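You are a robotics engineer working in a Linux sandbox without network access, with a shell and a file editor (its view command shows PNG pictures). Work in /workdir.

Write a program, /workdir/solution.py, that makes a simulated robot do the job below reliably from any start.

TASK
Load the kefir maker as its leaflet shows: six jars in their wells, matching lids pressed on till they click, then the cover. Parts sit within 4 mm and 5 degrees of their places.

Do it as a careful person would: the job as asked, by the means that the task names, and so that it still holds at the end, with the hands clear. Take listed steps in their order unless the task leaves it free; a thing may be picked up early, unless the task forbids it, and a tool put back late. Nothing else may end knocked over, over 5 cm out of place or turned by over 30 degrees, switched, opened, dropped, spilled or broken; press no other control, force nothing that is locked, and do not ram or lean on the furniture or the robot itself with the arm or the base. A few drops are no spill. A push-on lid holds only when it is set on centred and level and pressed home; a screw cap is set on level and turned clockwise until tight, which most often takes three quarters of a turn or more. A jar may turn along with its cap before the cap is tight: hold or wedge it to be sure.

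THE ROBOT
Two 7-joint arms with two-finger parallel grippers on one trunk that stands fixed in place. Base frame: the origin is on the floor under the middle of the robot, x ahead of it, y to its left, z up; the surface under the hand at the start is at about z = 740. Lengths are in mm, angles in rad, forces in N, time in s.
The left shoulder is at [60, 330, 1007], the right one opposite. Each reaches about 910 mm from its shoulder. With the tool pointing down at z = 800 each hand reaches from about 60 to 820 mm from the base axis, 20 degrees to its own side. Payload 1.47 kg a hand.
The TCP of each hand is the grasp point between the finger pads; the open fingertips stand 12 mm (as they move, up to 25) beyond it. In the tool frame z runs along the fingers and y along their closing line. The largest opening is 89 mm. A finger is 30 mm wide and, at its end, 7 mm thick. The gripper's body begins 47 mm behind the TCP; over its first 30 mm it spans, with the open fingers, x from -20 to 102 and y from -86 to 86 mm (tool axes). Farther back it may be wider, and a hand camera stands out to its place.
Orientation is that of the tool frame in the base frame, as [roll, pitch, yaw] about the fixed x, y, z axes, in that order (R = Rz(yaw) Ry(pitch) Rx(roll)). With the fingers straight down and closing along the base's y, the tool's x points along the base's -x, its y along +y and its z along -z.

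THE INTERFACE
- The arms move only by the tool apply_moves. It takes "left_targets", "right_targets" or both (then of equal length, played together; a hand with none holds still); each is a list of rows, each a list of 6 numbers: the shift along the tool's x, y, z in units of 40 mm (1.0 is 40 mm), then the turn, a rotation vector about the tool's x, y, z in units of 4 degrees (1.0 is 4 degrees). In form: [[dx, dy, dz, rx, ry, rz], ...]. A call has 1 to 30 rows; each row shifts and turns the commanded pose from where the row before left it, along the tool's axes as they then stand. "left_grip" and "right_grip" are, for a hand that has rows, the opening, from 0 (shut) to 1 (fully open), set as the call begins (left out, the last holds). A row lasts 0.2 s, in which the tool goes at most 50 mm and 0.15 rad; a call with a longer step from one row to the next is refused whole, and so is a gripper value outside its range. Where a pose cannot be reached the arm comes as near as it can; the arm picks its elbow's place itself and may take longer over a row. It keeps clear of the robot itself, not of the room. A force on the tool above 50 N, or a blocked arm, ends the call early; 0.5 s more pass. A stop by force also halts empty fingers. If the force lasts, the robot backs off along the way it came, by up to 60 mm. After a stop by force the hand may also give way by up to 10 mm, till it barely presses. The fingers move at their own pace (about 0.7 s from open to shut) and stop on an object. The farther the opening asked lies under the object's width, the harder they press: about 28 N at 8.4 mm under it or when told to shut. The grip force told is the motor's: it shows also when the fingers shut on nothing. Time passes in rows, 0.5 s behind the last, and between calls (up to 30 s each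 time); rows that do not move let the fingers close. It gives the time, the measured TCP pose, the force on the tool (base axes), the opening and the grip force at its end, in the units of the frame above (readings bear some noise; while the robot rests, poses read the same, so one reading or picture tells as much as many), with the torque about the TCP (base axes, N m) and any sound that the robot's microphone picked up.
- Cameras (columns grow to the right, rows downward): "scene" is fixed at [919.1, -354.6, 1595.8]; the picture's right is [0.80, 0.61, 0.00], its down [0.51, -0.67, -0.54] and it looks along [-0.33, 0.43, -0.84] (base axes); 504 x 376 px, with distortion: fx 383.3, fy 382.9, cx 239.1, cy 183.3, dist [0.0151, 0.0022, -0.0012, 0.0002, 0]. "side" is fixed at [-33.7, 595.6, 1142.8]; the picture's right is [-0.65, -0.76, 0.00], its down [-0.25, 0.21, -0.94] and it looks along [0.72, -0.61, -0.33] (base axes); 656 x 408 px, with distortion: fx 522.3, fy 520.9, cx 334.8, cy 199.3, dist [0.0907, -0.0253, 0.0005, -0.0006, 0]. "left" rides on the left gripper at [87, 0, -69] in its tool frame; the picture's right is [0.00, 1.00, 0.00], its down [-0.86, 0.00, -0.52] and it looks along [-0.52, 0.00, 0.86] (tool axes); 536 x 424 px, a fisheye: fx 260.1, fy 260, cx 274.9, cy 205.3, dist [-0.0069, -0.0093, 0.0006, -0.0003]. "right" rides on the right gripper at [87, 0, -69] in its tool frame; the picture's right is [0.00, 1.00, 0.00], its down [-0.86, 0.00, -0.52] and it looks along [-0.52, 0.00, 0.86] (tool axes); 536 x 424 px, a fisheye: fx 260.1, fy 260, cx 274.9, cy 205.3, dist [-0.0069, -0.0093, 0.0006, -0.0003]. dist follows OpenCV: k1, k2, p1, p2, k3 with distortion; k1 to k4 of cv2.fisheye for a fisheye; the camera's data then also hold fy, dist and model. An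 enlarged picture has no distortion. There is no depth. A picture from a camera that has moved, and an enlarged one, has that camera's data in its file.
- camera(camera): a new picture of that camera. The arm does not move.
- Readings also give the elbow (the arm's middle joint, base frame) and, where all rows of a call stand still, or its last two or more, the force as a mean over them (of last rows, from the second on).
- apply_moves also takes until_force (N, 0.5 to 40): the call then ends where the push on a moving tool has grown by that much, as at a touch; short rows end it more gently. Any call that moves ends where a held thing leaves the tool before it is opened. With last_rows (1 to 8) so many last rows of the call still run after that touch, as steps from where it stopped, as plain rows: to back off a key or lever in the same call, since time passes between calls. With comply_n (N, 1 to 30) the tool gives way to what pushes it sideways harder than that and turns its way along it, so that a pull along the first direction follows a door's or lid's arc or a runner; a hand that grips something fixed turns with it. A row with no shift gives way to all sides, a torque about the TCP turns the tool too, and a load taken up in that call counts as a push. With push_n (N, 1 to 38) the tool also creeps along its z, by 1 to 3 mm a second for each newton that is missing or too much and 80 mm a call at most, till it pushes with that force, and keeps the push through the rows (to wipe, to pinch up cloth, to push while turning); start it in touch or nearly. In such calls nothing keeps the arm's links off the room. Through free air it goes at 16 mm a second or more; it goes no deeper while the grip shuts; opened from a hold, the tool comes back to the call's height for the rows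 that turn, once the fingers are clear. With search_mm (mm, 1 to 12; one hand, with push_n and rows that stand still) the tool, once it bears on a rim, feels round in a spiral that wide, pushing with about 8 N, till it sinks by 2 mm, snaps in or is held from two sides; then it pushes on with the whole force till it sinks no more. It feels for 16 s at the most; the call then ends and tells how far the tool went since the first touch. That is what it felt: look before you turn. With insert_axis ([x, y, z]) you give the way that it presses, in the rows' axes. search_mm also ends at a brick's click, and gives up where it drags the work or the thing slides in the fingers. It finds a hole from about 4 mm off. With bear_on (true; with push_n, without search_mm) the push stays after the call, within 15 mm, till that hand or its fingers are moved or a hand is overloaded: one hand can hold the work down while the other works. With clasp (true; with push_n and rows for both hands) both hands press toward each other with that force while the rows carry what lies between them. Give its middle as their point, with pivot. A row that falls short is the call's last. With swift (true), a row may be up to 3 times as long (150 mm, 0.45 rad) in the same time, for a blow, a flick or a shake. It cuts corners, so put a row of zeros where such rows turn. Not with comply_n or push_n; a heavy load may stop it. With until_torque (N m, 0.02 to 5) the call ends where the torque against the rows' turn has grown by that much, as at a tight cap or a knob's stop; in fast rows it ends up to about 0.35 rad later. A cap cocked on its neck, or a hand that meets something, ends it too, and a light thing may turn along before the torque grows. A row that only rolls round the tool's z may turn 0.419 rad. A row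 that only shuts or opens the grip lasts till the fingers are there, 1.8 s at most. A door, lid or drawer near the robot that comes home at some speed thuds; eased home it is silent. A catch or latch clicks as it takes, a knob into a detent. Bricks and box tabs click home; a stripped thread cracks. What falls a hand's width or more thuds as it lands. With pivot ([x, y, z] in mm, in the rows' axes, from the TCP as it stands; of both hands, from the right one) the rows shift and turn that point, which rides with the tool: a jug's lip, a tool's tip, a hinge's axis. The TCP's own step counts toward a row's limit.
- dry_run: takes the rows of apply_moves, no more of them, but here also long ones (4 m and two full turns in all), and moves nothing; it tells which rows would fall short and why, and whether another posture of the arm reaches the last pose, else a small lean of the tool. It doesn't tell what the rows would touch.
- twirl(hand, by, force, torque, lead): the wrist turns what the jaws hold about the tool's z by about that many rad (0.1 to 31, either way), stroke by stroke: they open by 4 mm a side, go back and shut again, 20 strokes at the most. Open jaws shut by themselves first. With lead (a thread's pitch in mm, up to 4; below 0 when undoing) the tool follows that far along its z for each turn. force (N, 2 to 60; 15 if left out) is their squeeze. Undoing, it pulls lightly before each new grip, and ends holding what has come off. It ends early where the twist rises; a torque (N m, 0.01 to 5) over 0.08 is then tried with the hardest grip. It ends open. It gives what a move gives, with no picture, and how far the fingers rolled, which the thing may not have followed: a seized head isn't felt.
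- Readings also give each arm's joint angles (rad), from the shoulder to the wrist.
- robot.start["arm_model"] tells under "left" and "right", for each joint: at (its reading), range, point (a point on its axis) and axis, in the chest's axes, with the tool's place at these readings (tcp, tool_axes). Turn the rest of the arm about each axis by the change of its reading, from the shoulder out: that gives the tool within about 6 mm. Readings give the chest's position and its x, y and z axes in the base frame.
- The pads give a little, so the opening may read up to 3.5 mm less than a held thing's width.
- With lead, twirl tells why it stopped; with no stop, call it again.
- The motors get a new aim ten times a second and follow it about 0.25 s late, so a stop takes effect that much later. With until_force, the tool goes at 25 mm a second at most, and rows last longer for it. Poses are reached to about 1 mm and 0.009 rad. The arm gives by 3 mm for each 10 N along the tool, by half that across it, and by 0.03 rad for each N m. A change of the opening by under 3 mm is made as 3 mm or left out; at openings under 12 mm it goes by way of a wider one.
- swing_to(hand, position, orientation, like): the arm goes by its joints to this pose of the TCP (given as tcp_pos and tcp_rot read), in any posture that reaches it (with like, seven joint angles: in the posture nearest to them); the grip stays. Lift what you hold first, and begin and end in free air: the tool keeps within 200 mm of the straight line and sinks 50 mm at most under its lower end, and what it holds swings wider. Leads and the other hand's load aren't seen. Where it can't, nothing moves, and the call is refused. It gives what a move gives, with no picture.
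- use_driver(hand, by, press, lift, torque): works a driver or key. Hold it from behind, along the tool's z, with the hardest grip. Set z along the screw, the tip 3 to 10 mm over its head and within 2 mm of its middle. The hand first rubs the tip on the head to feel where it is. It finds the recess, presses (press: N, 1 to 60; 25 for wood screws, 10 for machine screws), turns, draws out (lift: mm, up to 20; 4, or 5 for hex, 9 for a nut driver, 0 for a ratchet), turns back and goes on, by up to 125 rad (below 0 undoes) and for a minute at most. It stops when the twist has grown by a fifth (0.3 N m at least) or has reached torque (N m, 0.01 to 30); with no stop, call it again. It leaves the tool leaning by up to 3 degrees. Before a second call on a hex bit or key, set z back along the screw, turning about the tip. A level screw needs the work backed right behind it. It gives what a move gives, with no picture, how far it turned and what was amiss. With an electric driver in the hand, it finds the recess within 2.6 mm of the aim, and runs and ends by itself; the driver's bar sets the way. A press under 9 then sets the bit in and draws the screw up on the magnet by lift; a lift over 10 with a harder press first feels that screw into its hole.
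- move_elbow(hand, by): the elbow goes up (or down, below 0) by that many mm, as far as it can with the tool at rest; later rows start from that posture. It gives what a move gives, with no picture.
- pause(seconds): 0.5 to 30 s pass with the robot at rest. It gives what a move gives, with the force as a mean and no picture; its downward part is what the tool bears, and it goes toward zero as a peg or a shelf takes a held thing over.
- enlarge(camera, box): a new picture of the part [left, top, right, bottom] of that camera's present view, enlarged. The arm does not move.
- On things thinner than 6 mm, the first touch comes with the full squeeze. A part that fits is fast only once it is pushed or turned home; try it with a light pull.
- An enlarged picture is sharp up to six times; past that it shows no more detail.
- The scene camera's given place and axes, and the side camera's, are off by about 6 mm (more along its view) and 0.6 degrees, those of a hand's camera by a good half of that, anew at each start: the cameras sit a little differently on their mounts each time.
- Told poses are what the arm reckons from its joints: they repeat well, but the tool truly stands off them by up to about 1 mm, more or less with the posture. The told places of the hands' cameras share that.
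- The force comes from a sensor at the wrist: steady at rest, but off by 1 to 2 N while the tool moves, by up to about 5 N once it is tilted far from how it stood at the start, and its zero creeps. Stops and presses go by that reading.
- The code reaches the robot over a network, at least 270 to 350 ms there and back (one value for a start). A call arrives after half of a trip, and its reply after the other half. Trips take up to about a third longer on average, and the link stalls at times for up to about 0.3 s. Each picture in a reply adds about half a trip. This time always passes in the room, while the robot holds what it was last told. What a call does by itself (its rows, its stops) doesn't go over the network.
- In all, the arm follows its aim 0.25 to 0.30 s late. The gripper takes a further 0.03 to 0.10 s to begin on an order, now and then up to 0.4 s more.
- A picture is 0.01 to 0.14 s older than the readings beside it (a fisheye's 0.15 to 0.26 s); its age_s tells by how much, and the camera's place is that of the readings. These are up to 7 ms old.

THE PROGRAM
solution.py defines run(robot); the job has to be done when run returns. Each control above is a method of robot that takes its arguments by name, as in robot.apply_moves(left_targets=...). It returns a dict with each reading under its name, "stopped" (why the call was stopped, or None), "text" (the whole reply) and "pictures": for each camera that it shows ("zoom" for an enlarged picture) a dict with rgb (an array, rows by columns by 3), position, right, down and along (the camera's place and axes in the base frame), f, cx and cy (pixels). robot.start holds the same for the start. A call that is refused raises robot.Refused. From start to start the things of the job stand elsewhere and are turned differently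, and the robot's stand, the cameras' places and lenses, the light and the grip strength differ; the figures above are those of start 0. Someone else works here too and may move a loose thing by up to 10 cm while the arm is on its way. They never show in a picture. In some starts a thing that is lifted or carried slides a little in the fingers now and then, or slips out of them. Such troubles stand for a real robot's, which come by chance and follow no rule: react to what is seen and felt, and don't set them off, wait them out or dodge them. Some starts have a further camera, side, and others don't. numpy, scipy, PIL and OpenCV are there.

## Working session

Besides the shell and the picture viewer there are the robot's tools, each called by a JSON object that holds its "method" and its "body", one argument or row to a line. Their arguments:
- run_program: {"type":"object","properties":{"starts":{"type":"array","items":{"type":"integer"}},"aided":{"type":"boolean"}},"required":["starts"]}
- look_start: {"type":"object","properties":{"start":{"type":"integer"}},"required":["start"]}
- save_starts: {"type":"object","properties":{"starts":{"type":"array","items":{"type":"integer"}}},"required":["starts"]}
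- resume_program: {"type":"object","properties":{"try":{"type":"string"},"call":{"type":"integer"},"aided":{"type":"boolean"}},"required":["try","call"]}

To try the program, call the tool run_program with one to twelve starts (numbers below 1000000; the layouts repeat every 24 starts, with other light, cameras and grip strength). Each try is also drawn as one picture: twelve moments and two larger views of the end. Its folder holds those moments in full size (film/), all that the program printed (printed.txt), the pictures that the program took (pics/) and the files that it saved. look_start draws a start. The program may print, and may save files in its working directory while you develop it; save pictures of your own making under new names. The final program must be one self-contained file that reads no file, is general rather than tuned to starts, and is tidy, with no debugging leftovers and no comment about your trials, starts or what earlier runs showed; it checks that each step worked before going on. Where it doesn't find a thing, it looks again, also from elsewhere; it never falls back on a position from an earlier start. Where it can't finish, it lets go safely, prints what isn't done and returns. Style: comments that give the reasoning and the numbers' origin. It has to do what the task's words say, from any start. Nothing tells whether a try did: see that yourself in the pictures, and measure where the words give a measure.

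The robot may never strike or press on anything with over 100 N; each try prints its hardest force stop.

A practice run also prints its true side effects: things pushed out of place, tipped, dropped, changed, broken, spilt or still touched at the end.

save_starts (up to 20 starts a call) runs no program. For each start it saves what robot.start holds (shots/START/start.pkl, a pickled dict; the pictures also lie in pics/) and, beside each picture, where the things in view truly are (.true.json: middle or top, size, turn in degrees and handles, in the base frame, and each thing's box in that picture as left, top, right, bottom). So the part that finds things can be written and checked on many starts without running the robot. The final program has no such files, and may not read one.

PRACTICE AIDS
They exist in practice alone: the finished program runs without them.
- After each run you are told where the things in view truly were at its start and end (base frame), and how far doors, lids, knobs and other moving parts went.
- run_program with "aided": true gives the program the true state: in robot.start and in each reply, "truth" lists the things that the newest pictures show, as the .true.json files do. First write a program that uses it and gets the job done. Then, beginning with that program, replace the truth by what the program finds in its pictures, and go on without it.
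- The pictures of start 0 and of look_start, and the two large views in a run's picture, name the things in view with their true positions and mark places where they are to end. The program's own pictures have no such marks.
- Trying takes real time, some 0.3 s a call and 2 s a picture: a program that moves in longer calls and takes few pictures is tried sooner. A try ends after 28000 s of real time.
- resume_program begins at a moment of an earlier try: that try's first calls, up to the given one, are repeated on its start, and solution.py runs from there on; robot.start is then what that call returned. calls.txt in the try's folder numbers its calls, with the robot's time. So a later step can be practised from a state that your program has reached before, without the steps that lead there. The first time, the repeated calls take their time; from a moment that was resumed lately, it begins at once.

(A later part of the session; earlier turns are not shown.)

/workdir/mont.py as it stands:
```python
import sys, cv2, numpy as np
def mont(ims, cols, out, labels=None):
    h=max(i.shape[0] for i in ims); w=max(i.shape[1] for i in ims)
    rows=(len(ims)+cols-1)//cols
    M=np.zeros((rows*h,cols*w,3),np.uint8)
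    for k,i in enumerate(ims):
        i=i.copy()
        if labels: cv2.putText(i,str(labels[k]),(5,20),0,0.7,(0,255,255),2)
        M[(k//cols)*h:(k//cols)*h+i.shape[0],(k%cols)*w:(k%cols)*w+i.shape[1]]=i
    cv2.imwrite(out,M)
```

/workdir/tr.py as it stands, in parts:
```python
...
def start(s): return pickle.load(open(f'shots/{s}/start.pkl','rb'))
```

View /workdir/v/a.png

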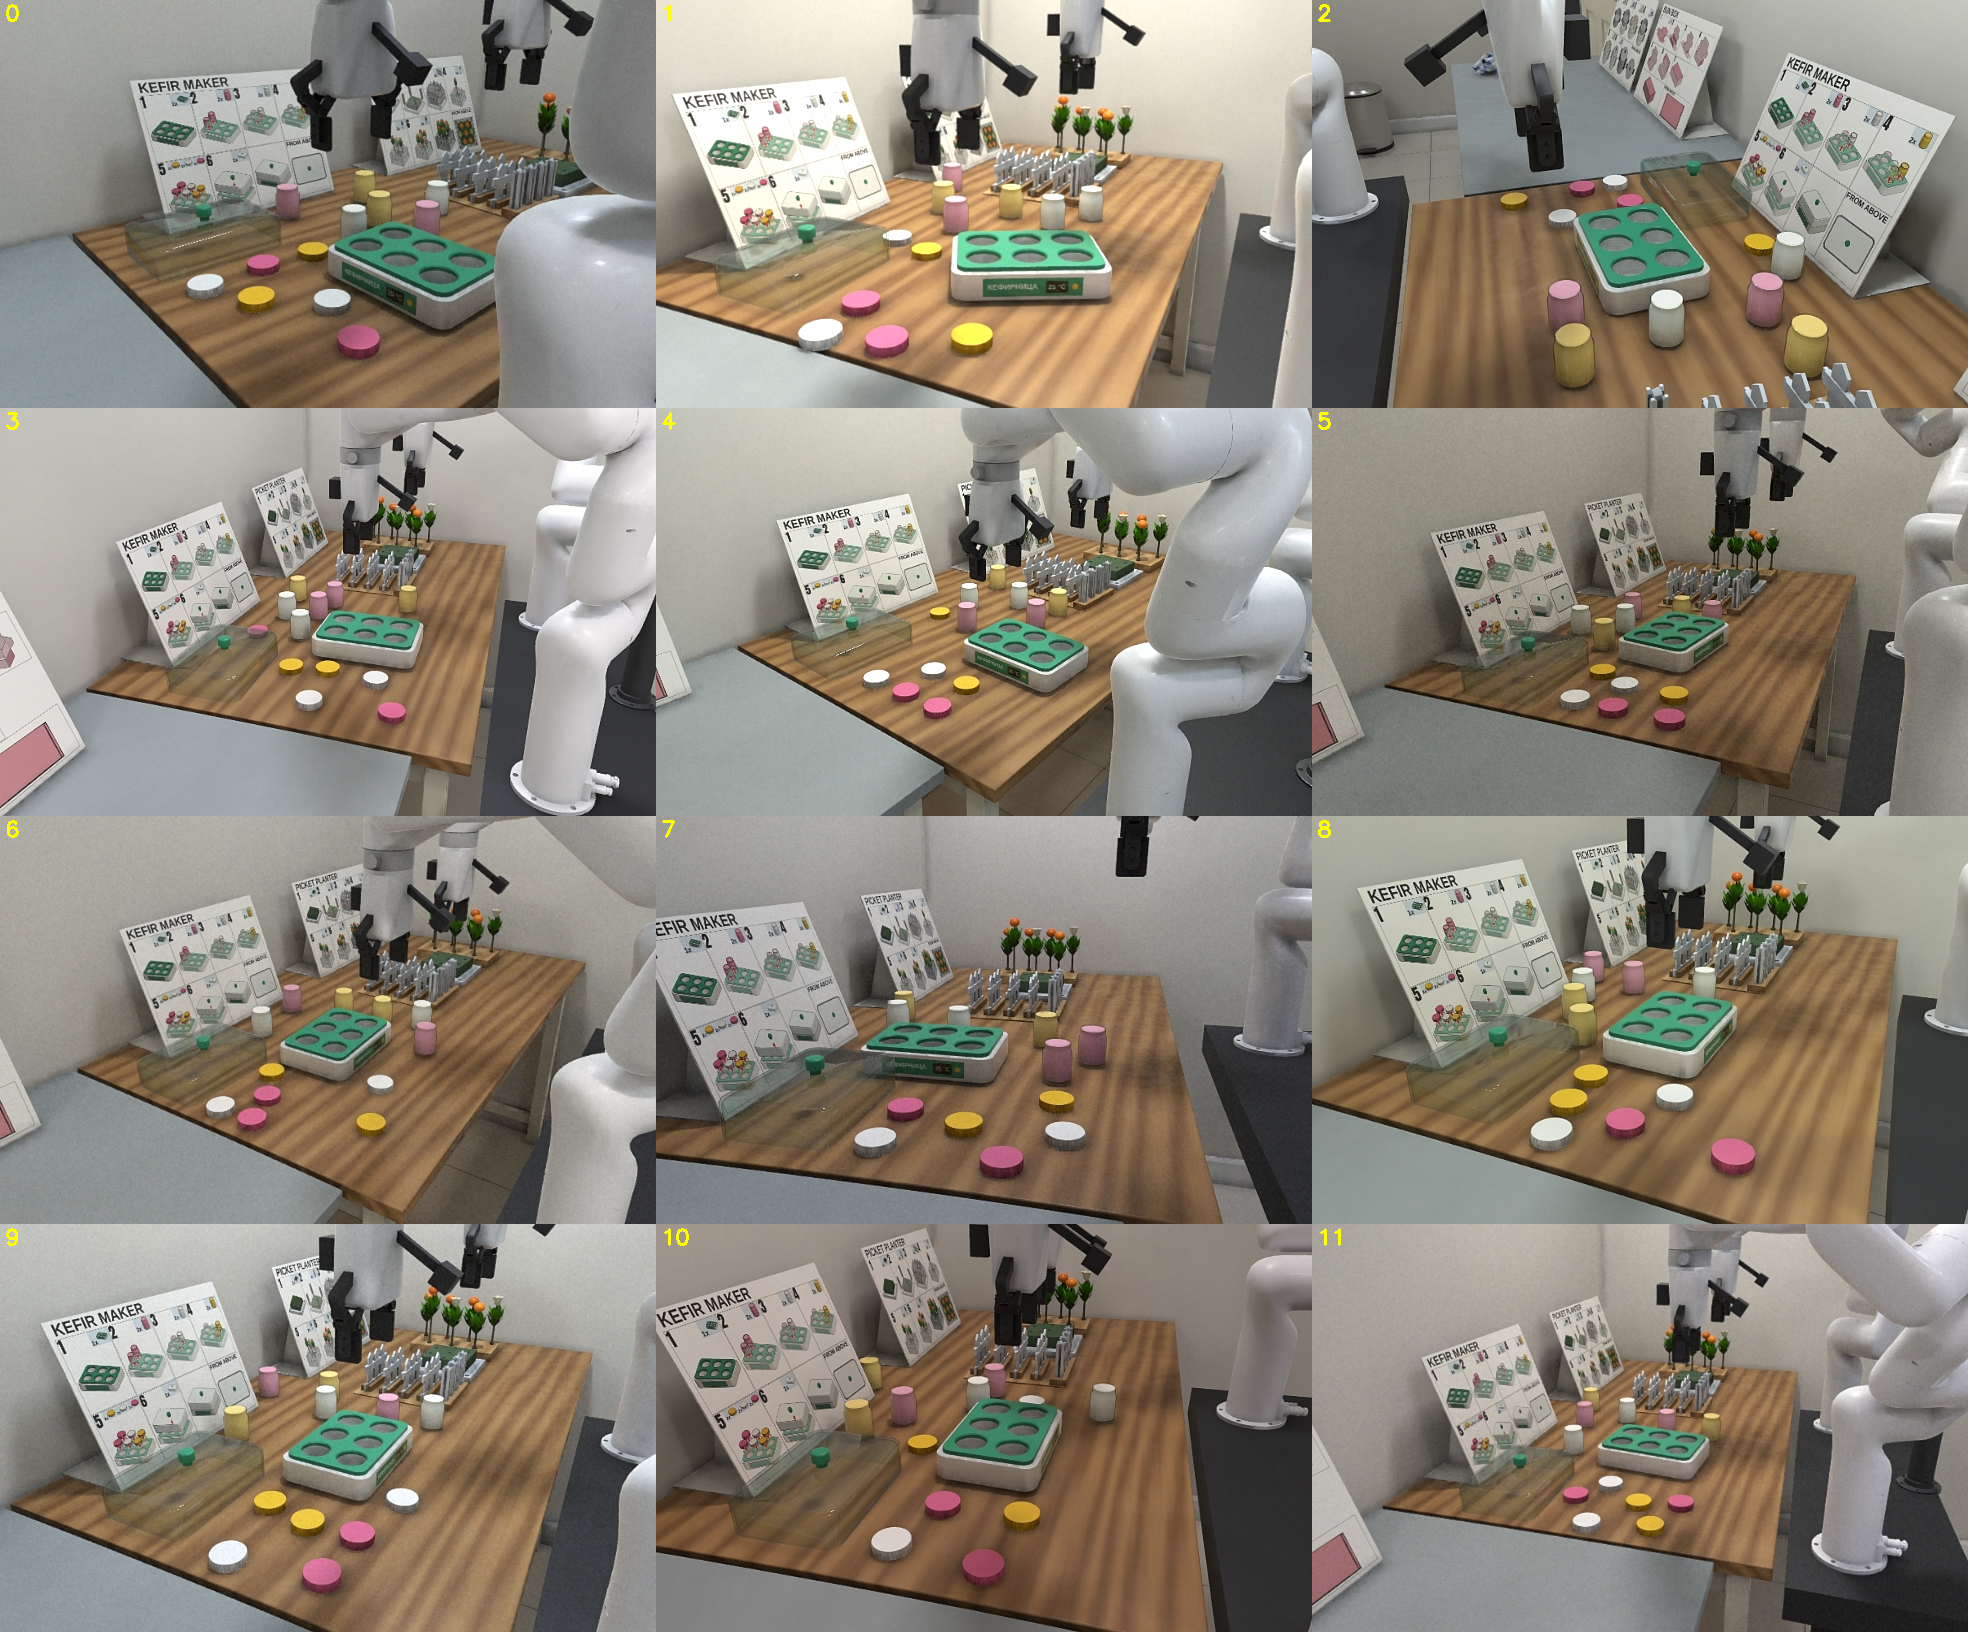

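```bash
cd /workdir; cat > solution.py <<'E'
import numpy as np, cv2, time
def run(robot):
    print([m for m in dir(robot) if not m.startswith('_')])
    for name,box in [('all',[10,60,250,260]),('a',[20,90,130,180]),('b',[110,70,220,160]),('c',[50,160,160,250]),('d',[130,130,240,220]),('maker',[280,200,470,320]),('jars',[260,150,460,240]),('cover',[50,210,250,310]),('lids',[130,260,350,370])]:
        r=robot.enlarge(camera='side',box=box)
        p=r['pictures']['zoom']
        print(name,{k:(v if k!='rgb' else v.shape) for k,v in p.items()}, r['text'][:300], list(r.keys()))
        cv2.imwrite(f'z_{name}.png',p['rgb'][:,:,::-1])
    r=robot.camera(camera='left')
    print(r['text'],list(r.keys()))
    r=robot.apply_moves(left_targets=[[0,0,0,0,0,0]])
    print(r['text'],list(r.keys()),list(r['pictures']))
E
```

```text
(no output)
```

{"method": "run_program", "body": {
  "starts": [1]
}}

```text
start 1: the program ran to its end; ended at 7 s after 11 calls; force stops 0; side effects: none; picture: runs/003_start1/film.png
truly, at the start (base frame, mm): kefir maker middle [457.0, 58.0, 767.0], turned -152.0 degrees; kefir maker cover middle [785.0, 201.0, 782.0], turned -91.0 degrees; cherry kefir jar middle [672.0, -86.0, 775.0], turned 62.0 degrees; cherry kefir jar middle [826.0, -342.0, 775.0], turned 87.0 degrees; plain kefir jar middle [448.0, -280.0, 775.0], turned -111.0 degrees; plain kefir jar middle [501.0, -189.0, 775.0], turned -13.0 degrees; apricot kefir jar middle [755.0, -178.0, 775.0], turned -22.0 degrees; apricot kefir jar middle [608.0, -219.0, 775.0], turned 0.0 degrees; kefir jar lid middle [636.0, 259.0, 747.0], turned 110.0 degrees; kefir jar lid middle [540.0, 327.0, 747.0], turned 8.0 degrees; kefir jar lid middle [741.0, 19.0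, 747.0], turned 115.0 degrees; kefir jar lid middle [627.0, 350.0, 747.0], turned 169.0 degrees; kefir jar lid middle [445.0, 275.0, 747.0], turned -4.0 degrees; kefir jar lid middle [655.0, 51.0, 747.0], turned -175.0 degrees; corner post middle [510.0, -362.0, 797.0], turned -90.0 degrees; corner post middle [510.0, -404.0, 797.0], turned -90.0 degrees
truly, at the end (base frame, mm): kefir maker middle [457.0, 58.0, 767.0], turned -152.0 degrees; kefir maker cover middle [785.0, 201.0, 782.0], turned -91.0 degrees; cherry kefir jar middle [672.0, -86.0, 775.0], turned 62.0 degrees; cherry kefir jar middle [826.0, -342.0, 775.0], turned 87.0 degrees; plain kefir jar middle [448.0, -280.0, 775.0], turned -111.0 degrees; plain kefir jar middle [501.0, -189.0, 775.0], turned -13.0 degrees; apricot kefir jar middle [755.0, -178.0, 775.0], turned -22.0 degrees; apricot kefir jar middle [608.0, -219.0, 775.0], turned 0.0 degrees; kefir jar lid middle [636.0, 259.0, 747.0], turned 110.0 degrees; kefir jar lid middle [540.0, 327.0, 747.0], turned 8.0 degrees; kefir jar lid middle [741.0, 19.0, 747.0], turned 115.0 degrees; kefir jar lid middle [627.0, 350.0, 747.0], turned 169.0 degrees; kefir jar lid middle [445.0, 275.0, 747.0], turned -4.0 degrees; kefir jar lid middle [655.0, 51.0, 747.0], turned -175.0 degrees; corner post middle [510.0, -362.0, 797.0], turned -90.0 degrees; corner post middle [510.0, -404.0, 797.0], turned -90.0 degrees
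rs {'position': array([ 147.6,  832.6, 1127.3]), 'right': array([-0.8973, -0.4414,  0.    ]), 'down': array([-0.1265,  0.2571, -0.9581]), 'along': array([ 0.4229, -0.8597, -0.2865]), 'f': 1810.1, 'cx': 245.6, 'cy': 219.9, 'age_s': 0.081, 'rgb': (412, 656, 3)} 3.29 times; it has an f, cx and cy of its own ['stopped', 'text', '3.29 times; it has an f, cx and cy of its own', 'pictures']
cover {'position': array([ 147.6,  832.6, 1127.3]), 'right': array([-0.8973, -0.4414,  0.    ]), 'down': array([-0.1265,  0.2571, -0.9581]), 'along': array([ 0.4229, -0.8597, -0.2865]), 'f': 1857.1, 'cx': 940.4, 'cy': 2.0, 'age_s': 0.091, 'rgb': (412, 656, 3)} 3.38 times; it has an f, cx and cy of its own ['stopped', 'text', '3.38 times; it has an f, cx and cy of its own', 'pictures']
lids {'position': array([ 147.6,  832.6, 1127.3]), 'right': array([-0.8973, -0.4414,  0.    ]), 'down': array([-0.1265,  0.2571, -0.9581]), 'along': array([ 0.4229, -0.8597, -0.2865]), 'f': 1660.4, 'cx': 610.0, 'cy': -140.9, 'age_s': 0.088, 'rgb': (412, 656, 3)} 3.02 times; it has an f, cx and cy of its own ['stopped', 'text', '3.02 times; it has an f, cx and cy of its own', 'pictures']
taken ['stopped', 'text', 'taken', 'pictures']
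time: 6.4
left_tcp_pos: [480.1, 263.6, 995.9]
left_tcp_rot: [-3.142, 0.0, -3.14]
left_contact_force: [-0.1, 0.0, 0.0]
left_mean force: [-0.03, -0.02, -0.04]
left_moment: [0.0, -0.01, 0.0]
left_opening: 88.8
left_grasp_force: 0.1
left_joint angles: [1.382, -0.394, -1.08, 2.122, -0.368, 1.236, -2.679]
left_elbow: [89.3, 426.9, 1286.9]
right_tcp_pos: [444.0, -130.5, 1039.1]
right_tcp_rot: [-3.142, -0.002, 3.142]
right_contact_force: [-0.2, 0.0, 0.0]
right_mean force: [-0.03, -0.12, 0.03]
right_moment: [0.0, -0.03, 0.0]
right_opening: 88.8
right_grasp_force: 0.1
right_joint angles: [0.962, -0.175, -0.443, 2.002, -0.077, 1.3, -2.597]
right_elbow: [76.2, -346.1, 1304.0]
left joints allow a turn about the tool's z of: [0.873, -5.934]
chest position: [0.0, 0.1, 1007.1]
chest axes: [[1.0, 0.0, 0.0], [0.0, 1.0, 0.0], [0.0, 0.0, 1.0]] ['stopped', 'text', 'time', 'left_tcp_pos', 'left_tcp_rot', 'left_contact_force', 'left_mean force', 'left_moment', 'left_opening', 'left_grasp_force', 'left_joint angles', 'left_elbow', 'right_tcp_pos', 'right_tcp_rot', 'right_contact_force', 'right_mean force', 'right_moment', 'right_opening', 'right_grasp_force', 'right_joint angles', 'right_elbow', "left joints allow a turn about the tool's z of", 'chest position', 'chest axes', 'pictures'] []
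```

```bash
cd /workdir; ls -R runs/003_start1 | head -60; cat runs/003_start1/printed.txt | head -5; cat runs/003_start1/calls.txt; python3 -c "
from mont import *
import glob
mont([cv2.imread(f'runs/003_start1/z_{s}.png') for s in ['all','a','b','c','d','maker','jars','cover','lids']],3,'v/a.png')
"
```

```text
runs/003_start1:
calls.txt
film
film.png
pics
printed.txt
solution.py
z_a.png
z_all.png
z_b.png
z_c.png
z_cover.png
z_d.png
z_jars.png
z_lids.png
z_maker.png

runs/003_start1/film:
00_0s.png
01_0s.png
02_0s.png
03_5s.png
04_5s.png
05_5s.png
06_5s.png
07_5s.png
08_5s.png
09_7s.png
10_7s.png
11_7s.png

runs/003_start1/pics:
000_left.json
000_left.png
000_right.json
000_right.png
000_scene.json
000_scene.png
000_side.json
000_side.png
001_zoom.json
001_zoom.png
002_zoom.json
002_zoom.png
003_zoom.json
003_zoom.png
004_zoom.json
004_zoom.png
005_zoom.json
005_zoom.png
006_zoom.json
006_zoom.png
007_zoom.json
007_zoom.png
008_zoom.json
008_zoom.png
009_zoom.json
009_zoom.png
010_left.json
010_left.png
['Refused', 'start']
all {'position': array([ 147.6,  832.6, 1127.3]), 'right': array([-0.8973, -0.4414,  0.    ]), 'down': array([-0.1265,  0.2571, -0.9581]), 'along': array([ 0.4229, -0.8597, -0.2865]), 'f': 1135.8, 'cx': 685.1, 'cy': 286.3, 'age_s': 0.088, 'rgb': (412, 656, 3)} 2.07 times; it has an f, cx and cy of its own ['stopped', 'text', '2.07 times; it has an f, cx and cy of its own', 'pictures']
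a {'position': array([ 147.6,  832.6, 1127.3]), 'right': array([-0.8973, -0.4414,  0.    ]), 'down': array([-0.1265,  0.2571, -0.9581]), 'along': array([ 0.4229, -0.8597, -0.2865]), 'f': 2542.2, 'cx': 1502.6, 'cy': 499.1, 'age_s': 0.095, 'rgb': (412, 656, 3)} 4.62 times; it has an f, cx and cy of its own ['stopped', 'text', '4.62 times; it has an f, cx and cy of its own', 'pictures']
b {'position': array([ 147.6,  832.6, 1127.3]), 'right': array([-0.8973, -0.4414,  0.    ]), 'down': array([-0.1265,  0.2571, -0.9581]), 'along': array([ 0.4229, -0.8597, -0.2865]), 'f': 2523.8, 'cx': 1097.0, 'cy': 589.9, 'age_s': 0.102, 'rgb': (412, 656, 3)} 4.59 times; it has an f, cx and cy of its own ['stopped', 'text', '4.59 times; it has an f, cx and cy of its own', 'pictures']
c {'position': array([ 147.6,  832.6, 1127.3]), 'right': array([-0.8973, -0.4414,  0.    ]), 'down': array([-0.1265,  0.2571, -0.9581]), 'along': array([ 0.4229, -0.8597, -0.2865]), 'f': 2532.9, 'cx': 1367.8, 'cy': 179.7, 'age_s': 0.086, 'rgb': (412, 656, 3)} 4.61 times; it has an f, cx and cy of its own ['stopped', 'text', '4.61 times; it has an f, cx and cy of its own', 'pictures']
1 0.2 s enlarge
2 0.8 s enlarge
3 1.3 s enlarge
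4 1.8 s enlarge
5 2.4 s enlarge
6 3.0 s enlarge
7 3.5 s enlarge
8 4.1 s enlarge
9 4.6 s enlarge
10 5.2 s camera
11 6.4 s apply_moves
```

View /workdir/v/a.png

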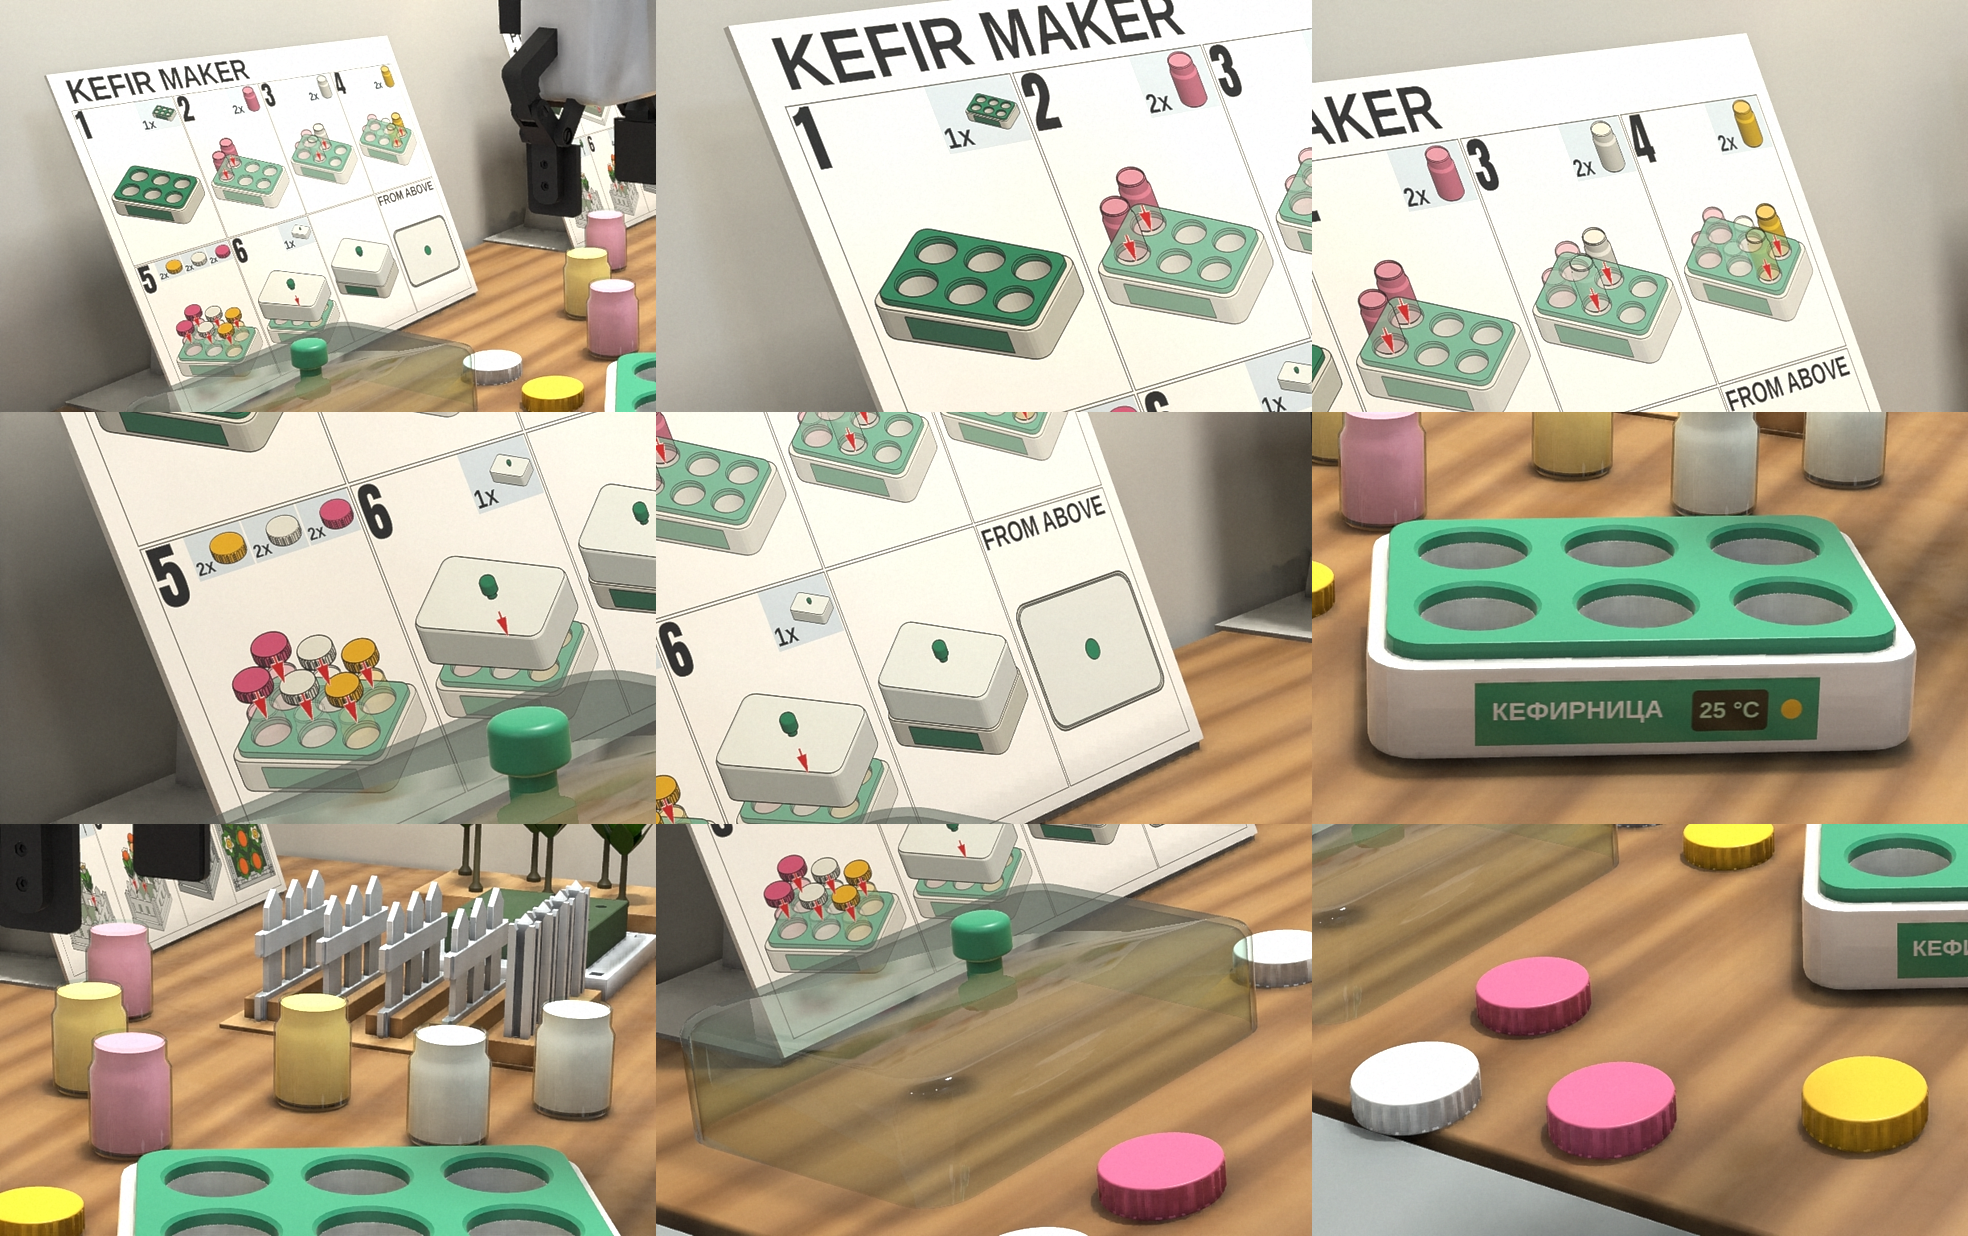

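```bash
cd /workdir; cat > lib0.py <<'E'
import numpy as np, cv2, time, json, pickle
from scipy.spatial.transform import Rotation as Rot
np.set_printoptions(precision=2,suppress=True,linewidth=160)
def Rv(v): return Rot.from_rotvec(v).as_matrix()
def down(yaw,tilt=0.0,az=None):
    """yaw deg: direction of tool x; tilt deg toward az (default toward tool x)"""
    a=np.radians(yaw); x=np.array([np.cos(a),np.sin(a),0]); z=np.array([0,0,-1.]); R=np.c_[x,np.cross(z,x),z]
    b=a if az is None else np.radians(az)
    return Rv(np.radians(tilt)*np.array([np.sin(b),-np.cos(b),0]))@R
class Bot:
    def __init__(s,robot):
        s.r=robot; s.last=robot.start; s.log=[]
    def pose(s,h):
        return np.array(s.last[h+'_tcp_pos']),Rot.from_euler('xyz',s.last[h+'_tcp_rot']).as_matrix()
    def rows(s,h,way,step=40,turn=0.14):
        p,R=s.pose(h); rows=[]
        for q,Q in way:
            q=np.array(q,float); Q=R if Q is None else Q
            w=Rot.from_matrix(R.T@Q).as_rotvec()
            n=max(1,int(np.ceil(max(np.linalg.norm(q-p)/step,np.linalg.norm(w)/turn))))
            d=(q-p)/n
            for i in range(n):
                rows.append(list(map(float,np.r_[R.T@d/40,np.degrees(w/n)/4]))); R=R@Rv(w/n)
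            p=q
        return rows
    def call(s,h,rows,grip=None,**kw):
        for i in range(0,len(rows),30):
            a={h+'_targets':rows[i:i+30]}
            if grip is not None: a[h+'_grip']=grip
            s.last=s.r.apply_moves(**a,**kw)
            if s.last['stopped']: break
        return s.last
    def go(s,h,p,R=None,grip=None,step=40,**kw):
        return s.call(h,s.rows(h,[(p,R)],step),grip,**kw)
    def path(s,h,way,grip=None,step=40,**kw):
        return s.call(h,s.rows(h,way,step),grip,**kw)
    def grip(s,h,mm,n=1): return s.call(h,[[0]*6]*n,mm/89.)
    def say(s,h,tag=''):
        l=s.last
        extra={k:v for k,v in l.items() if not k.startswith(('left_','right_','chest','left j','right j')) and k not in('text','pictures','time','stopped','truth','arm_model')}
        print(tag,'t',l['time'],l[h+'_tcp_pos'],l[h+'_tcp_rot'],'F',l[h+'_contact_force'],'M',l[h+'_moment'],'op',l[h+'_opening'],l[h+'_grasp_force'],'stop',l['stopped'],extra or '')
    def truth(s,cam='scene'):
        r=s.r.camera(camera=cam); return r.get('truth')
E
cat > exp1.py <<'E'
def run(robot):
    b=Bot(robot)
    print(robot.start['truth'] if not isinstance(robot.start['truth'],list) else robot.start['truth'][:2])
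    # finger length by opening
    b.go('right',[350,-250,800],down(180)); b.say('right','at')
    b.go('right',[350,-250,800],down(180)); b.say('right','at2')
    for op in (89,70,54,24,0):
        b.go('right',[350,-250,775],down(180),grip=op/89); b.grip('right',op,4)
        b.go('right',[350,-250,745],down(180),step=1,until_force=3); b.say('right','touch %d'%op)
        b.call('right',[[0]*6]*2); b.say('right','  rest')
        b.go('right',[350,-250,775],down(180))
    # look at the right gripper with the left camera
    b.go('right',[400,-150,950],down(180))
    print(robot.dry_run(right_targets=b.rows('right',[([898,-221,800],down(180))],200,1))['text'])
    print(robot.dry_run(right_targets=b.rows('right',[([600,-221,900],down(90)),([700,-221,900],down(10,40)),([898,-221,790],down(10,40))],200,2)))
    def zoom(cam,P,half,name):
        c=robot.start['pictures'][cam]; d=np.array(P)-c['position']; z=d@c['along']
        u=c['cx']+c['f']*(d@c['right'])/z; v=c['cy']+c['f']*(d@c['down'])/z; h=half*c['f']/z
        r=robot.enlarge(camera=cam,box=[int(u-h),int(v-h),int(u+h),int(v+h)])
        cv2.imwrite(name+'.png',r['pictures']['zoom']['rgb'][:,:,::-1])
    b.go('left',[400,420,1100],down(180))
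    b.go('right',[500,0,950],down(129.7+90))
    b.go('right',[400,130,1000],down(137))
    b.say('right','show')
    for op in (89,62,0):
        b.grip('right',op,4); b.say('right','g'); zoom('side',[400,130,1050],90,'g%d'%op)
    b.go('right',[400,130,1000],down(47),grip=62/89); b.say('right','g'); zoom('side',[400,130,1080],130,'gs')
    print(b.last['text'])
E
cat lib0.py exp1.py > solution.py
```

```text
(no output)
```

{"method": "run_program", "body": {
  "starts": [0],
  "aided": true
}}

```text
start 0: the program crashed; ended at 75 s after 41 calls; force stops 0; side effects: none; picture: runs/004_start0/film.png
truly, at the start (base frame, mm): kefir maker middle [453.0, 19.0, 767.0], turned -178.0 degrees; kefir maker cover middle [790.0, 205.0, 782.0], turned -90.0 degrees; cherry kefir jar middle [826.0, -3.0, 775.0], turned -71.0 degrees; cherry kefir jar middle [562.0, -140.0, 775.0], turned 139.0 degrees; plain kefir jar middle [636.0, -19.0, 775.0], turned -172.0 degrees; plain kefir jar middle [633.0, -258.0, 775.0], turned 27.0 degrees; apricot kefir jar middle [794.0, -197.0, 775.0], turned 32.0 degrees; apricot kefir jar middle [665.0, -115.0, 775.0], turned -81.0 degrees; kefir jar lid middle [385.0, 202.0, 747.0], turned -66.0 degrees; kefir jar lid middle [652.0, 173.0, 747.0], turned 99.0 degrees; kefir jar lid middle [482.0, 164.0, 747.0], turned -180.0 degrees; kefir jar lid middle [649.0, 280.0, 747.0], turned -3.0 degrees; kefir jar lid middle [562.0, 243.0, 747.0], turned 92.0 degrees; kefir jar lid middle [638.0, 78.0, 747.0], turned 18.0 degrees; corner post middle [510.0, -362.0, 797.0], turned -90.0 degrees; corner post middle [510.0, -404.0, 797.0], turned -90.0 degrees
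truly, at the end (base frame, mm): kefir maker middle [453.0, 19.0, 767.0], turned -178.0 degrees; kefir maker cover middle [790.0, 205.0, 782.0], turned -90.0 degrees; cherry kefir jar middle [826.0, -3.0, 775.0], turned -71.0 degrees; cherry kefir jar middle [562.0, -140.0, 775.0], turned 139.0 degrees; plain kefir jar middle [636.0, -19.0, 775.0], turned -172.0 degrees; plain kefir jar middle [633.0, -258.0, 775.0], turned 27.0 degrees; apricot kefir jar middle [794.0, -197.0, 775.0], turned 32.0 degrees; apricot kefir jar middle [665.0, -115.0, 775.0], turned -81.0 degrees; kefir jar lid middle [385.0, 202.0, 747.0], turned -66.0 degrees; kefir jar lid middle [652.0, 173.0, 747.0], turned 99.0 degrees; kefir jar lid middle [482.0, 164.0, 747.0], turned -180.0 degrees; kefir jar lid middle [649.0, 280.0, 747.0], turned -3.0 degrees; kefir jar lid middle [562.0, 243.0, 747.0], turned 92.0 degrees; kefir jar lid middle [638.0, 78.0, 747.0], turned 18.0 degrees
.0, 'tilt': 0, 'foot_top_z': [740.0, 755.0]}, {'name': 'kefir jar lid', 'centre': [652.0, 173.0, 747.0], 'size': [54.0, 54.0, 15.0], 'yaw': 99.0, 'tilt': 0, 'foot_top_z': [740.0, 755.0]}, {'name': 'kefir jar lid', 'centre': [482.0, 164.0, 747.0], 'size': [54.0, 54.0, 15.0], 'yaw': -180.0, 'tilt': 0, 'foot_top_z': [740.0, 755.0]}, {'name': 'kefir jar lid', 'centre': [649.0, 280.0, 747.0], 'size': [54.0, 54.0, 15.0], 'yaw': -3.0, 'tilt': 0, 'foot_top_z': [740.0, 755.0]}, {'name': 'kefir jar lid', 'centre': [562.0, 243.0, 747.0], 'size': [54.0, 54.0, 15.0], 'yaw': 92.0, 'tilt': 0, 'foot_top_z': [740.0, 755.0]}, {'name': 'kefir jar lid', 'centre': [638.0, 78.0, 747.0], 'size': [54.0, 54.0, 15.0], 'yaw': 18.0, 'tilt': 0, 'foot_top_z': [740.0, 755.0]}, {'name': 'corner post', 'centre': [510.0, -362.0, 797.0], 'size': [18.0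, 18.0, 103.0], 'yaw': -90.0, 'tilt': 0, 'foot_top_z': [746.0, 849.0]}, {'name': 'corner post', 'centre': [510.0, -404.0, 797.0], 'size': [18.0, 18.0, 103.0], 'yaw': -90.0, 'tilt': 0, 'foot_top_z': [746.0, 849.0]}], 'pictures': {}}
show t 62.9 [400.0, 130.2, 1000.5] [-3.138, 0.001, 2.389] F [0.3, 0.0, 0.2] M [0.01, 0.03, 0.01] op 0.0 22.0 stop None 
g t 65.2 [399.7, 130.5, 1000.1] [-3.138, 0.0, 2.391] F [0.0, -0.4, 0.1] M [0.06, 0.0, 0.0] op 88.8 0.1 stop None 
g t 67.9 [399.8, 130.4, 1000.1] [-3.138, 0.0, 2.391] F [0.2, -0.4, 0.4] M [0.05, 0.02, 0.0] op 62.1 0.0 stop None 
g t 70.8 [399.7, 130.5, 1000.1] [-3.138, 0.0, 2.391] F [0.0, -0.4, 0.2] M [0.05, 0.0, 0.0] op 0.0 22.5 stop None 
g t 74.6 [399.8, 130.1, 1000.2] [-3.14, 0.002, 0.82] F [0.1, -0.1, -0.1] M [0.02, 0.02, 0.0] op 62.1 0.0 stop None 
Traceback (most recent call last):
  File "solution.py", line 70, in run
    b.go('right',[400,130,1000],down(47),grip=62/89); b.say('right','g'); zoom('side',[400,130,1080],130,'gs')
                                                                          ~~~~^^^^^^^^^^^^^^^^^^^^^^^^^^^^^^^^
  File "solution.py", line 62, in zoom
    r=robot.enlarge(camera=cam,box=[int(u-h),int(v-h),int(u+h),int(v+h)])
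Refused: -37 is not a number from 0 to 408
```

```bash
cd /workdir; cut -c1-600 runs/004_start0/printed.txt | sed -n 2,20p; python3 -c "
from mont import *
import glob
mont([cv2.imread(f'runs/004_start0/{s}.png') for s in ['g89','g62','g0']],3,'v/a.png')
"
```

```text
at t 2.2 [350.4, -250.7, 800.2] [3.141, -0.002, 3.138] F [0.4, -0.5, -0.1] M [0.07, 0.05, 0.0] op 88.8 0.1 stop None 
at2 t 3.3 [350.2, -249.1, 799.3] [-3.142, 0.0, -3.136] F [0.2, -0.1, -0.1] M [0.02, 0.03, 0.0] op 88.8 0.1 stop None 
touch 89 t 12.0 [349.8, -250.3, 752.3] [-3.141, 0.001, 3.138] F [0.2, 0.1, 0.5] M [0.01, 0.04, 0.0] op 88.8 0.5 stop stopped in row 25 (right hand): the force on the tool changed by as much as was asked; the commanded pose now lies on the row's line, as far along as the tool got {'stopped in row 25 (right hand)': "the force on the tool changed by as much as was asked; the commanded pose now lies on the row's line, as far along as the tool got"}
  rest t 13.3 [349.8, -250.3, 752.3] [-3.141, 0.001, 3.138] F [0.0, -0.3, 0.4] M [0.05, 0.02, 0.01] op 88.8 0.1 stop None 
touch 70 t 22.6 [351.0, -250.5, 758.6] [-3.141, 0.002, 3.138] F [0.0, -0.4, 0.7] M [0.0, 0.01, 0.01] op 69.9 0.2 stop stopped in row 19 (right hand): the force on the tool changed by as much as was asked; the commanded pose now lies on the row's line, as far along as the tool got {'stopped in row 19 (right hand)': "the force on the tool changed by as much as was asked; the commanded pose now lies on the row's line, as far along as the tool got"}
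  rest t 23.9 [351.0, -250.5, 758.6] [-3.141, 0.002, 3.138] F [0.0, -0.2, 0.7] M [0.0, 0.02, 0.0] op 69.9 0.1 stop None 
touch 54 t 31.8 [350.7, -250.2, 762.4] [-3.136, -0.005, -3.136] F [0.0, -0.2, 0.3] M [0.04, -0.01, 0.0] op 54.0 0.5 stop stopped in row 15 (right hand): the force on the tool changed by as much as was asked; the commanded pose now lies on the row's line, as far along as the tool got {'stopped in row 15 (right hand)': "the force on the tool changed by as much as was asked; the commanded pose now lies on the row's line, as far along as the tool got"}
  rest t 33.1 [350.7, -250.1, 762.4] [-3.136, -0.005, -3.136] F [0.1, -0.3, 0.4] M [0.05, 0.04, 0.0] op 54.0 0.0 stop None 
touch 24 t 40.9 [350.4, -250.4, 764.9] [-3.141, 0.001, 3.138] F [0.2, -0.2, 0.6] M [0.03, 0.03, 0.01] op 24.0 0.2 stop stopped in row 12 (right hand): the force on the tool changed by as much as was asked; the commanded pose now lies on the row's line, as far along as the tool got {'stopped in row 12 (right hand)': "the force on the tool changed by as much as was asked; the commanded pose now lies on the row's line, as far along as the tool got"}
  rest t 42.2 [350.4, -250.4, 764.9] [-3.141, 0.001, 3.138] F [0.0, -0.2, 0.5] M [0.03, -0.01, 0.01] op 24.0 0.0 stop None 
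touch 0 t 49.7 [350.6, -249.7, 764.2] [3.14, 0.002, -3.135] F [0.3, 0.1, 0.4] M [-0.01, 0.04, 0.0] op 0.0 22.5 stop stopped in row 13 (right hand): the force on the tool changed by as much as was asked; the commanded pose now lies on the row's line, as far along as the tool got {'stopped in row 13 (right hand)': "the force on the tool changed by as much as was asked; the commanded pose now lies on the row's line, as far along as the tool got"}
  rest t 51.0 [350.6, -249.7, 764.2] [3.14, 0.002, -3.135] F [0.2, 0.2, 0.3] M [-0.01, 0.03, 0.0] op 0.0 23.0 stop None 
right hand would fall short: row 3 (row 3: the arm is stretched; short by 137.0 mm and 0.0 rad; no clear posture reaches the last pose from here)
{'stopped': None, 'text': 'every row is in reach', 'every row is in reach': '', 'truth': [{'name': 'kefir maker', 'centre': [453.0, 19.0, 767.0], 'size': [244.0, 172.0, 55.0], 'yaw': -178.0, 'tilt': 0, 'foot_top_z': [740.0, 795.0]}, {'name': 'kefir maker cover', 'centre': [790.0, 205.0, 782.0], 'size': [237.0, 165.0, 84.0], 'yaw': -90.0, 'tilt': 0, 'foot_top_z': [740.0, 824.0]}, {'name': 'cherry kefir jar', 'centre': [826.0, -3.0, 775.0], 'size': [52.0, 52.0, 71.0], 'yaw': -71.0, 'tilt': 0, 'foot_top_z': [740.0, 811.0]}, {'name': 'cherry kefir jar', 'centre': [562.0, -140.0, 775.0], 'size': [5
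show t 62.9 [400.0, 130.2, 1000.5] [-3.138, 0.001, 2.389] F [0.3, 0.0, 0.2] M [0.01, 0.03, 0.01] op 0.0 22.0 stop None 
g t 65.2 [399.7, 130.5, 1000.1] [-3.138, 0.0, 2.391] F [0.0, -0.4, 0.1] M [0.06, 0.0, 0.0] op 88.8 0.1 stop None 
g t 67.9 [399.8, 130.4, 1000.1] [-3.138, 0.0, 2.391] F [0.2, -0.4, 0.4] M [0.05, 0.02, 0.0] op 62.1 0.0 stop None 
g t 70.8 [399.7, 130.5, 1000.1] [-3.138, 0.0, 2.391] F [0.0, -0.4, 0.2] M [0.05, 0.0, 0.0] op 0.0 22.5 stop None 
g t 74.6 [399.8, 130.1, 1000.2] [-3.14, 0.002, 0.82] F [0.1, -0.1, -0.1] M [0.02, 0.02, 0.0] op 62.1 0.0 stop None 
```

View /workdir/v/a.png

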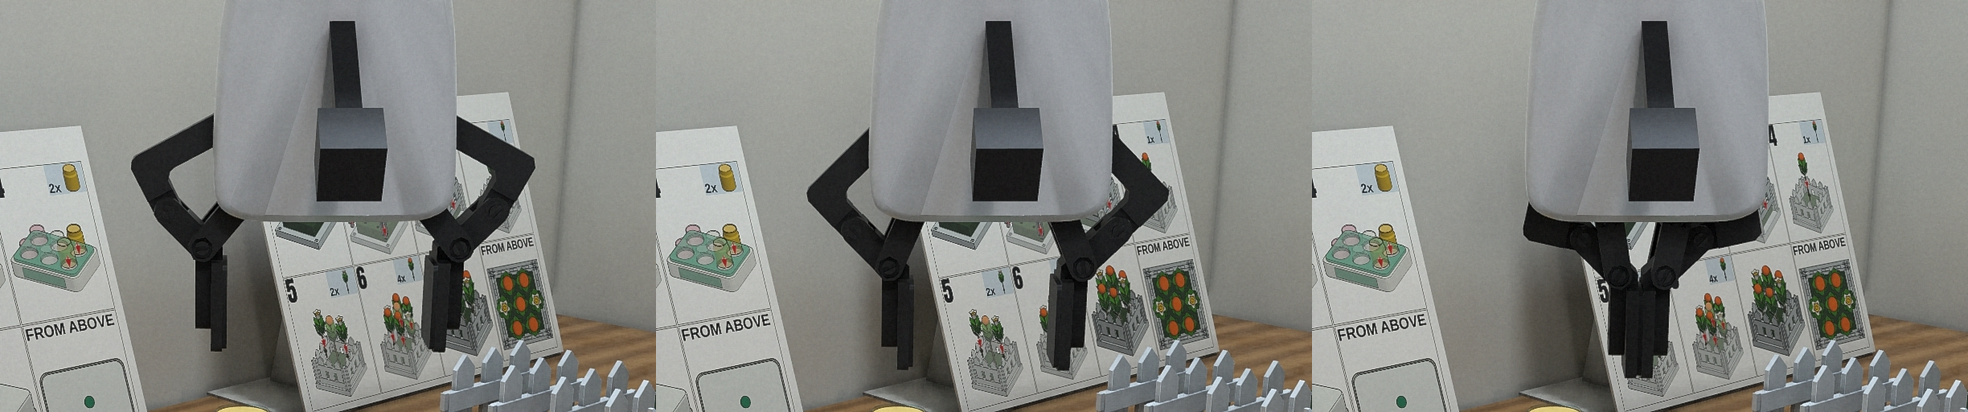

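```bash
cd /workdir; cat >> lib0.py <<'E'
def project(c,P):
    d=np.asarray(P,float)-np.array(c['position']); x=d@np.array(c['right']); y=d@np.array(c['down']); z=d@np.array(c['along'])
    if c.get('model')=='fisheye':
        r=np.hypot(x,y)+1e-9; t=np.arctan2(r,z); k=c['dist']; s=t*(1+k[0]*t**2+k[1]*t**4+k[2]*t**6+k[3]*t**8)/r; a,b=x*s,y*s
    else:
        a,b=x/z,y/z
        if c.get('model')=='radial':
            k1,k2,p1,p2,k3=c['dist']; r2=a*a+b*b; g=1+k1*r2+k2*r2**2+k3*r2**3
            a,b=a*g+2*p1*a*b+p2*(r2+2*a*a),b*g+p1*(r2+2*b*b)+2*p2*a*b
    return np.stack([c['cx']+c['f']*a,c['cy']+c.get('fy',c['f'])*b],-1)
def viewpose(target,yaw,dist,tilt=0):
    R=down(yaw,tilt); al=np.array([-0.5183,0,0.8552]); cam=np.array(target,float)-R@al*dist
    return cam-R@np.array([87,0,-69.]),R
E
cat > exp2.py <<'E'
def run(robot):
    b=Bot(robot)
    def shot(h,box=None):
        r=robot.camera(camera=h)
        if box is not None:
            for bx in box: 
                r=robot.enlarge(camera=h,box=bx); print(r['text'],{k:(v if k!='rgb' else v.shape) for k,v in r['pictures']['zoom'].items()})
    M=[453,19,795]
    for h,sg,other,park in (('right',-1,'left',[350,420,1050]),('left',1,'right',[350,-420,1050])):
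        b.go(other,park,down(180))
        for yaw,dist in ((180,220),(180+sg*60,260),(180+sg*120,200),(180+sg*180,240),(180+sg*240,200)):
            p,R=viewpose(M,yaw,dist)
            b.go(h,p,R); b.call(h,[[0]*6]); b.say(h,'view'); print(p,b.last[h+'_joint angles'])
            shot(h,[[135,95,415,315]] if yaw!=180 else [[135,95,415,315],[0,0,536,424],[20,20,220,180],[230,170,320,240]])
        b.go(h,[450,sg*100,1000],down(180+sg*120))
        b.go(h,[450,sg*200,1000],down(180))
    b.go('left',[350,420,1050],down(180))
    for tg,d in (([562,-140,811],150),([665,-115,811],150),([633,-258,811],150)):
        p,R=viewpose(tg,180,d); b.go('right',p+[0,0,20],R); b.call('right',[[0]*6]); shot('right',[[175,125,375,285]])
    b.go('right',[350,-420,1050],down(180))
    for tg,d in (([482,164,755],170),([562,243,755],170),([652,173,755],170),([790,205,790],260),([790,205,790],200)):
        p,R=viewpose(tg,180,d); b.go('left',p+[0,0,20],R); b.call('left',[[0]*6]); shot('left',[[175,125,375,285]] if d<200 else [[115,80,435,330]])
    b.go('left',[600,205,1000],down(270))
    b.go('left',[650,205,950],down(360,20));b.call('left',[[0]*6]); shot('left',[[115,80,435,330]])
    b.go('left',[740,205,920],down(360,25));b.call('left',[[0]*6]); shot('left',[[115,80,435,330]])
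    b.say('left')
E
cat lib0.py exp2.py > solution.py
```

```text
(no output)
```

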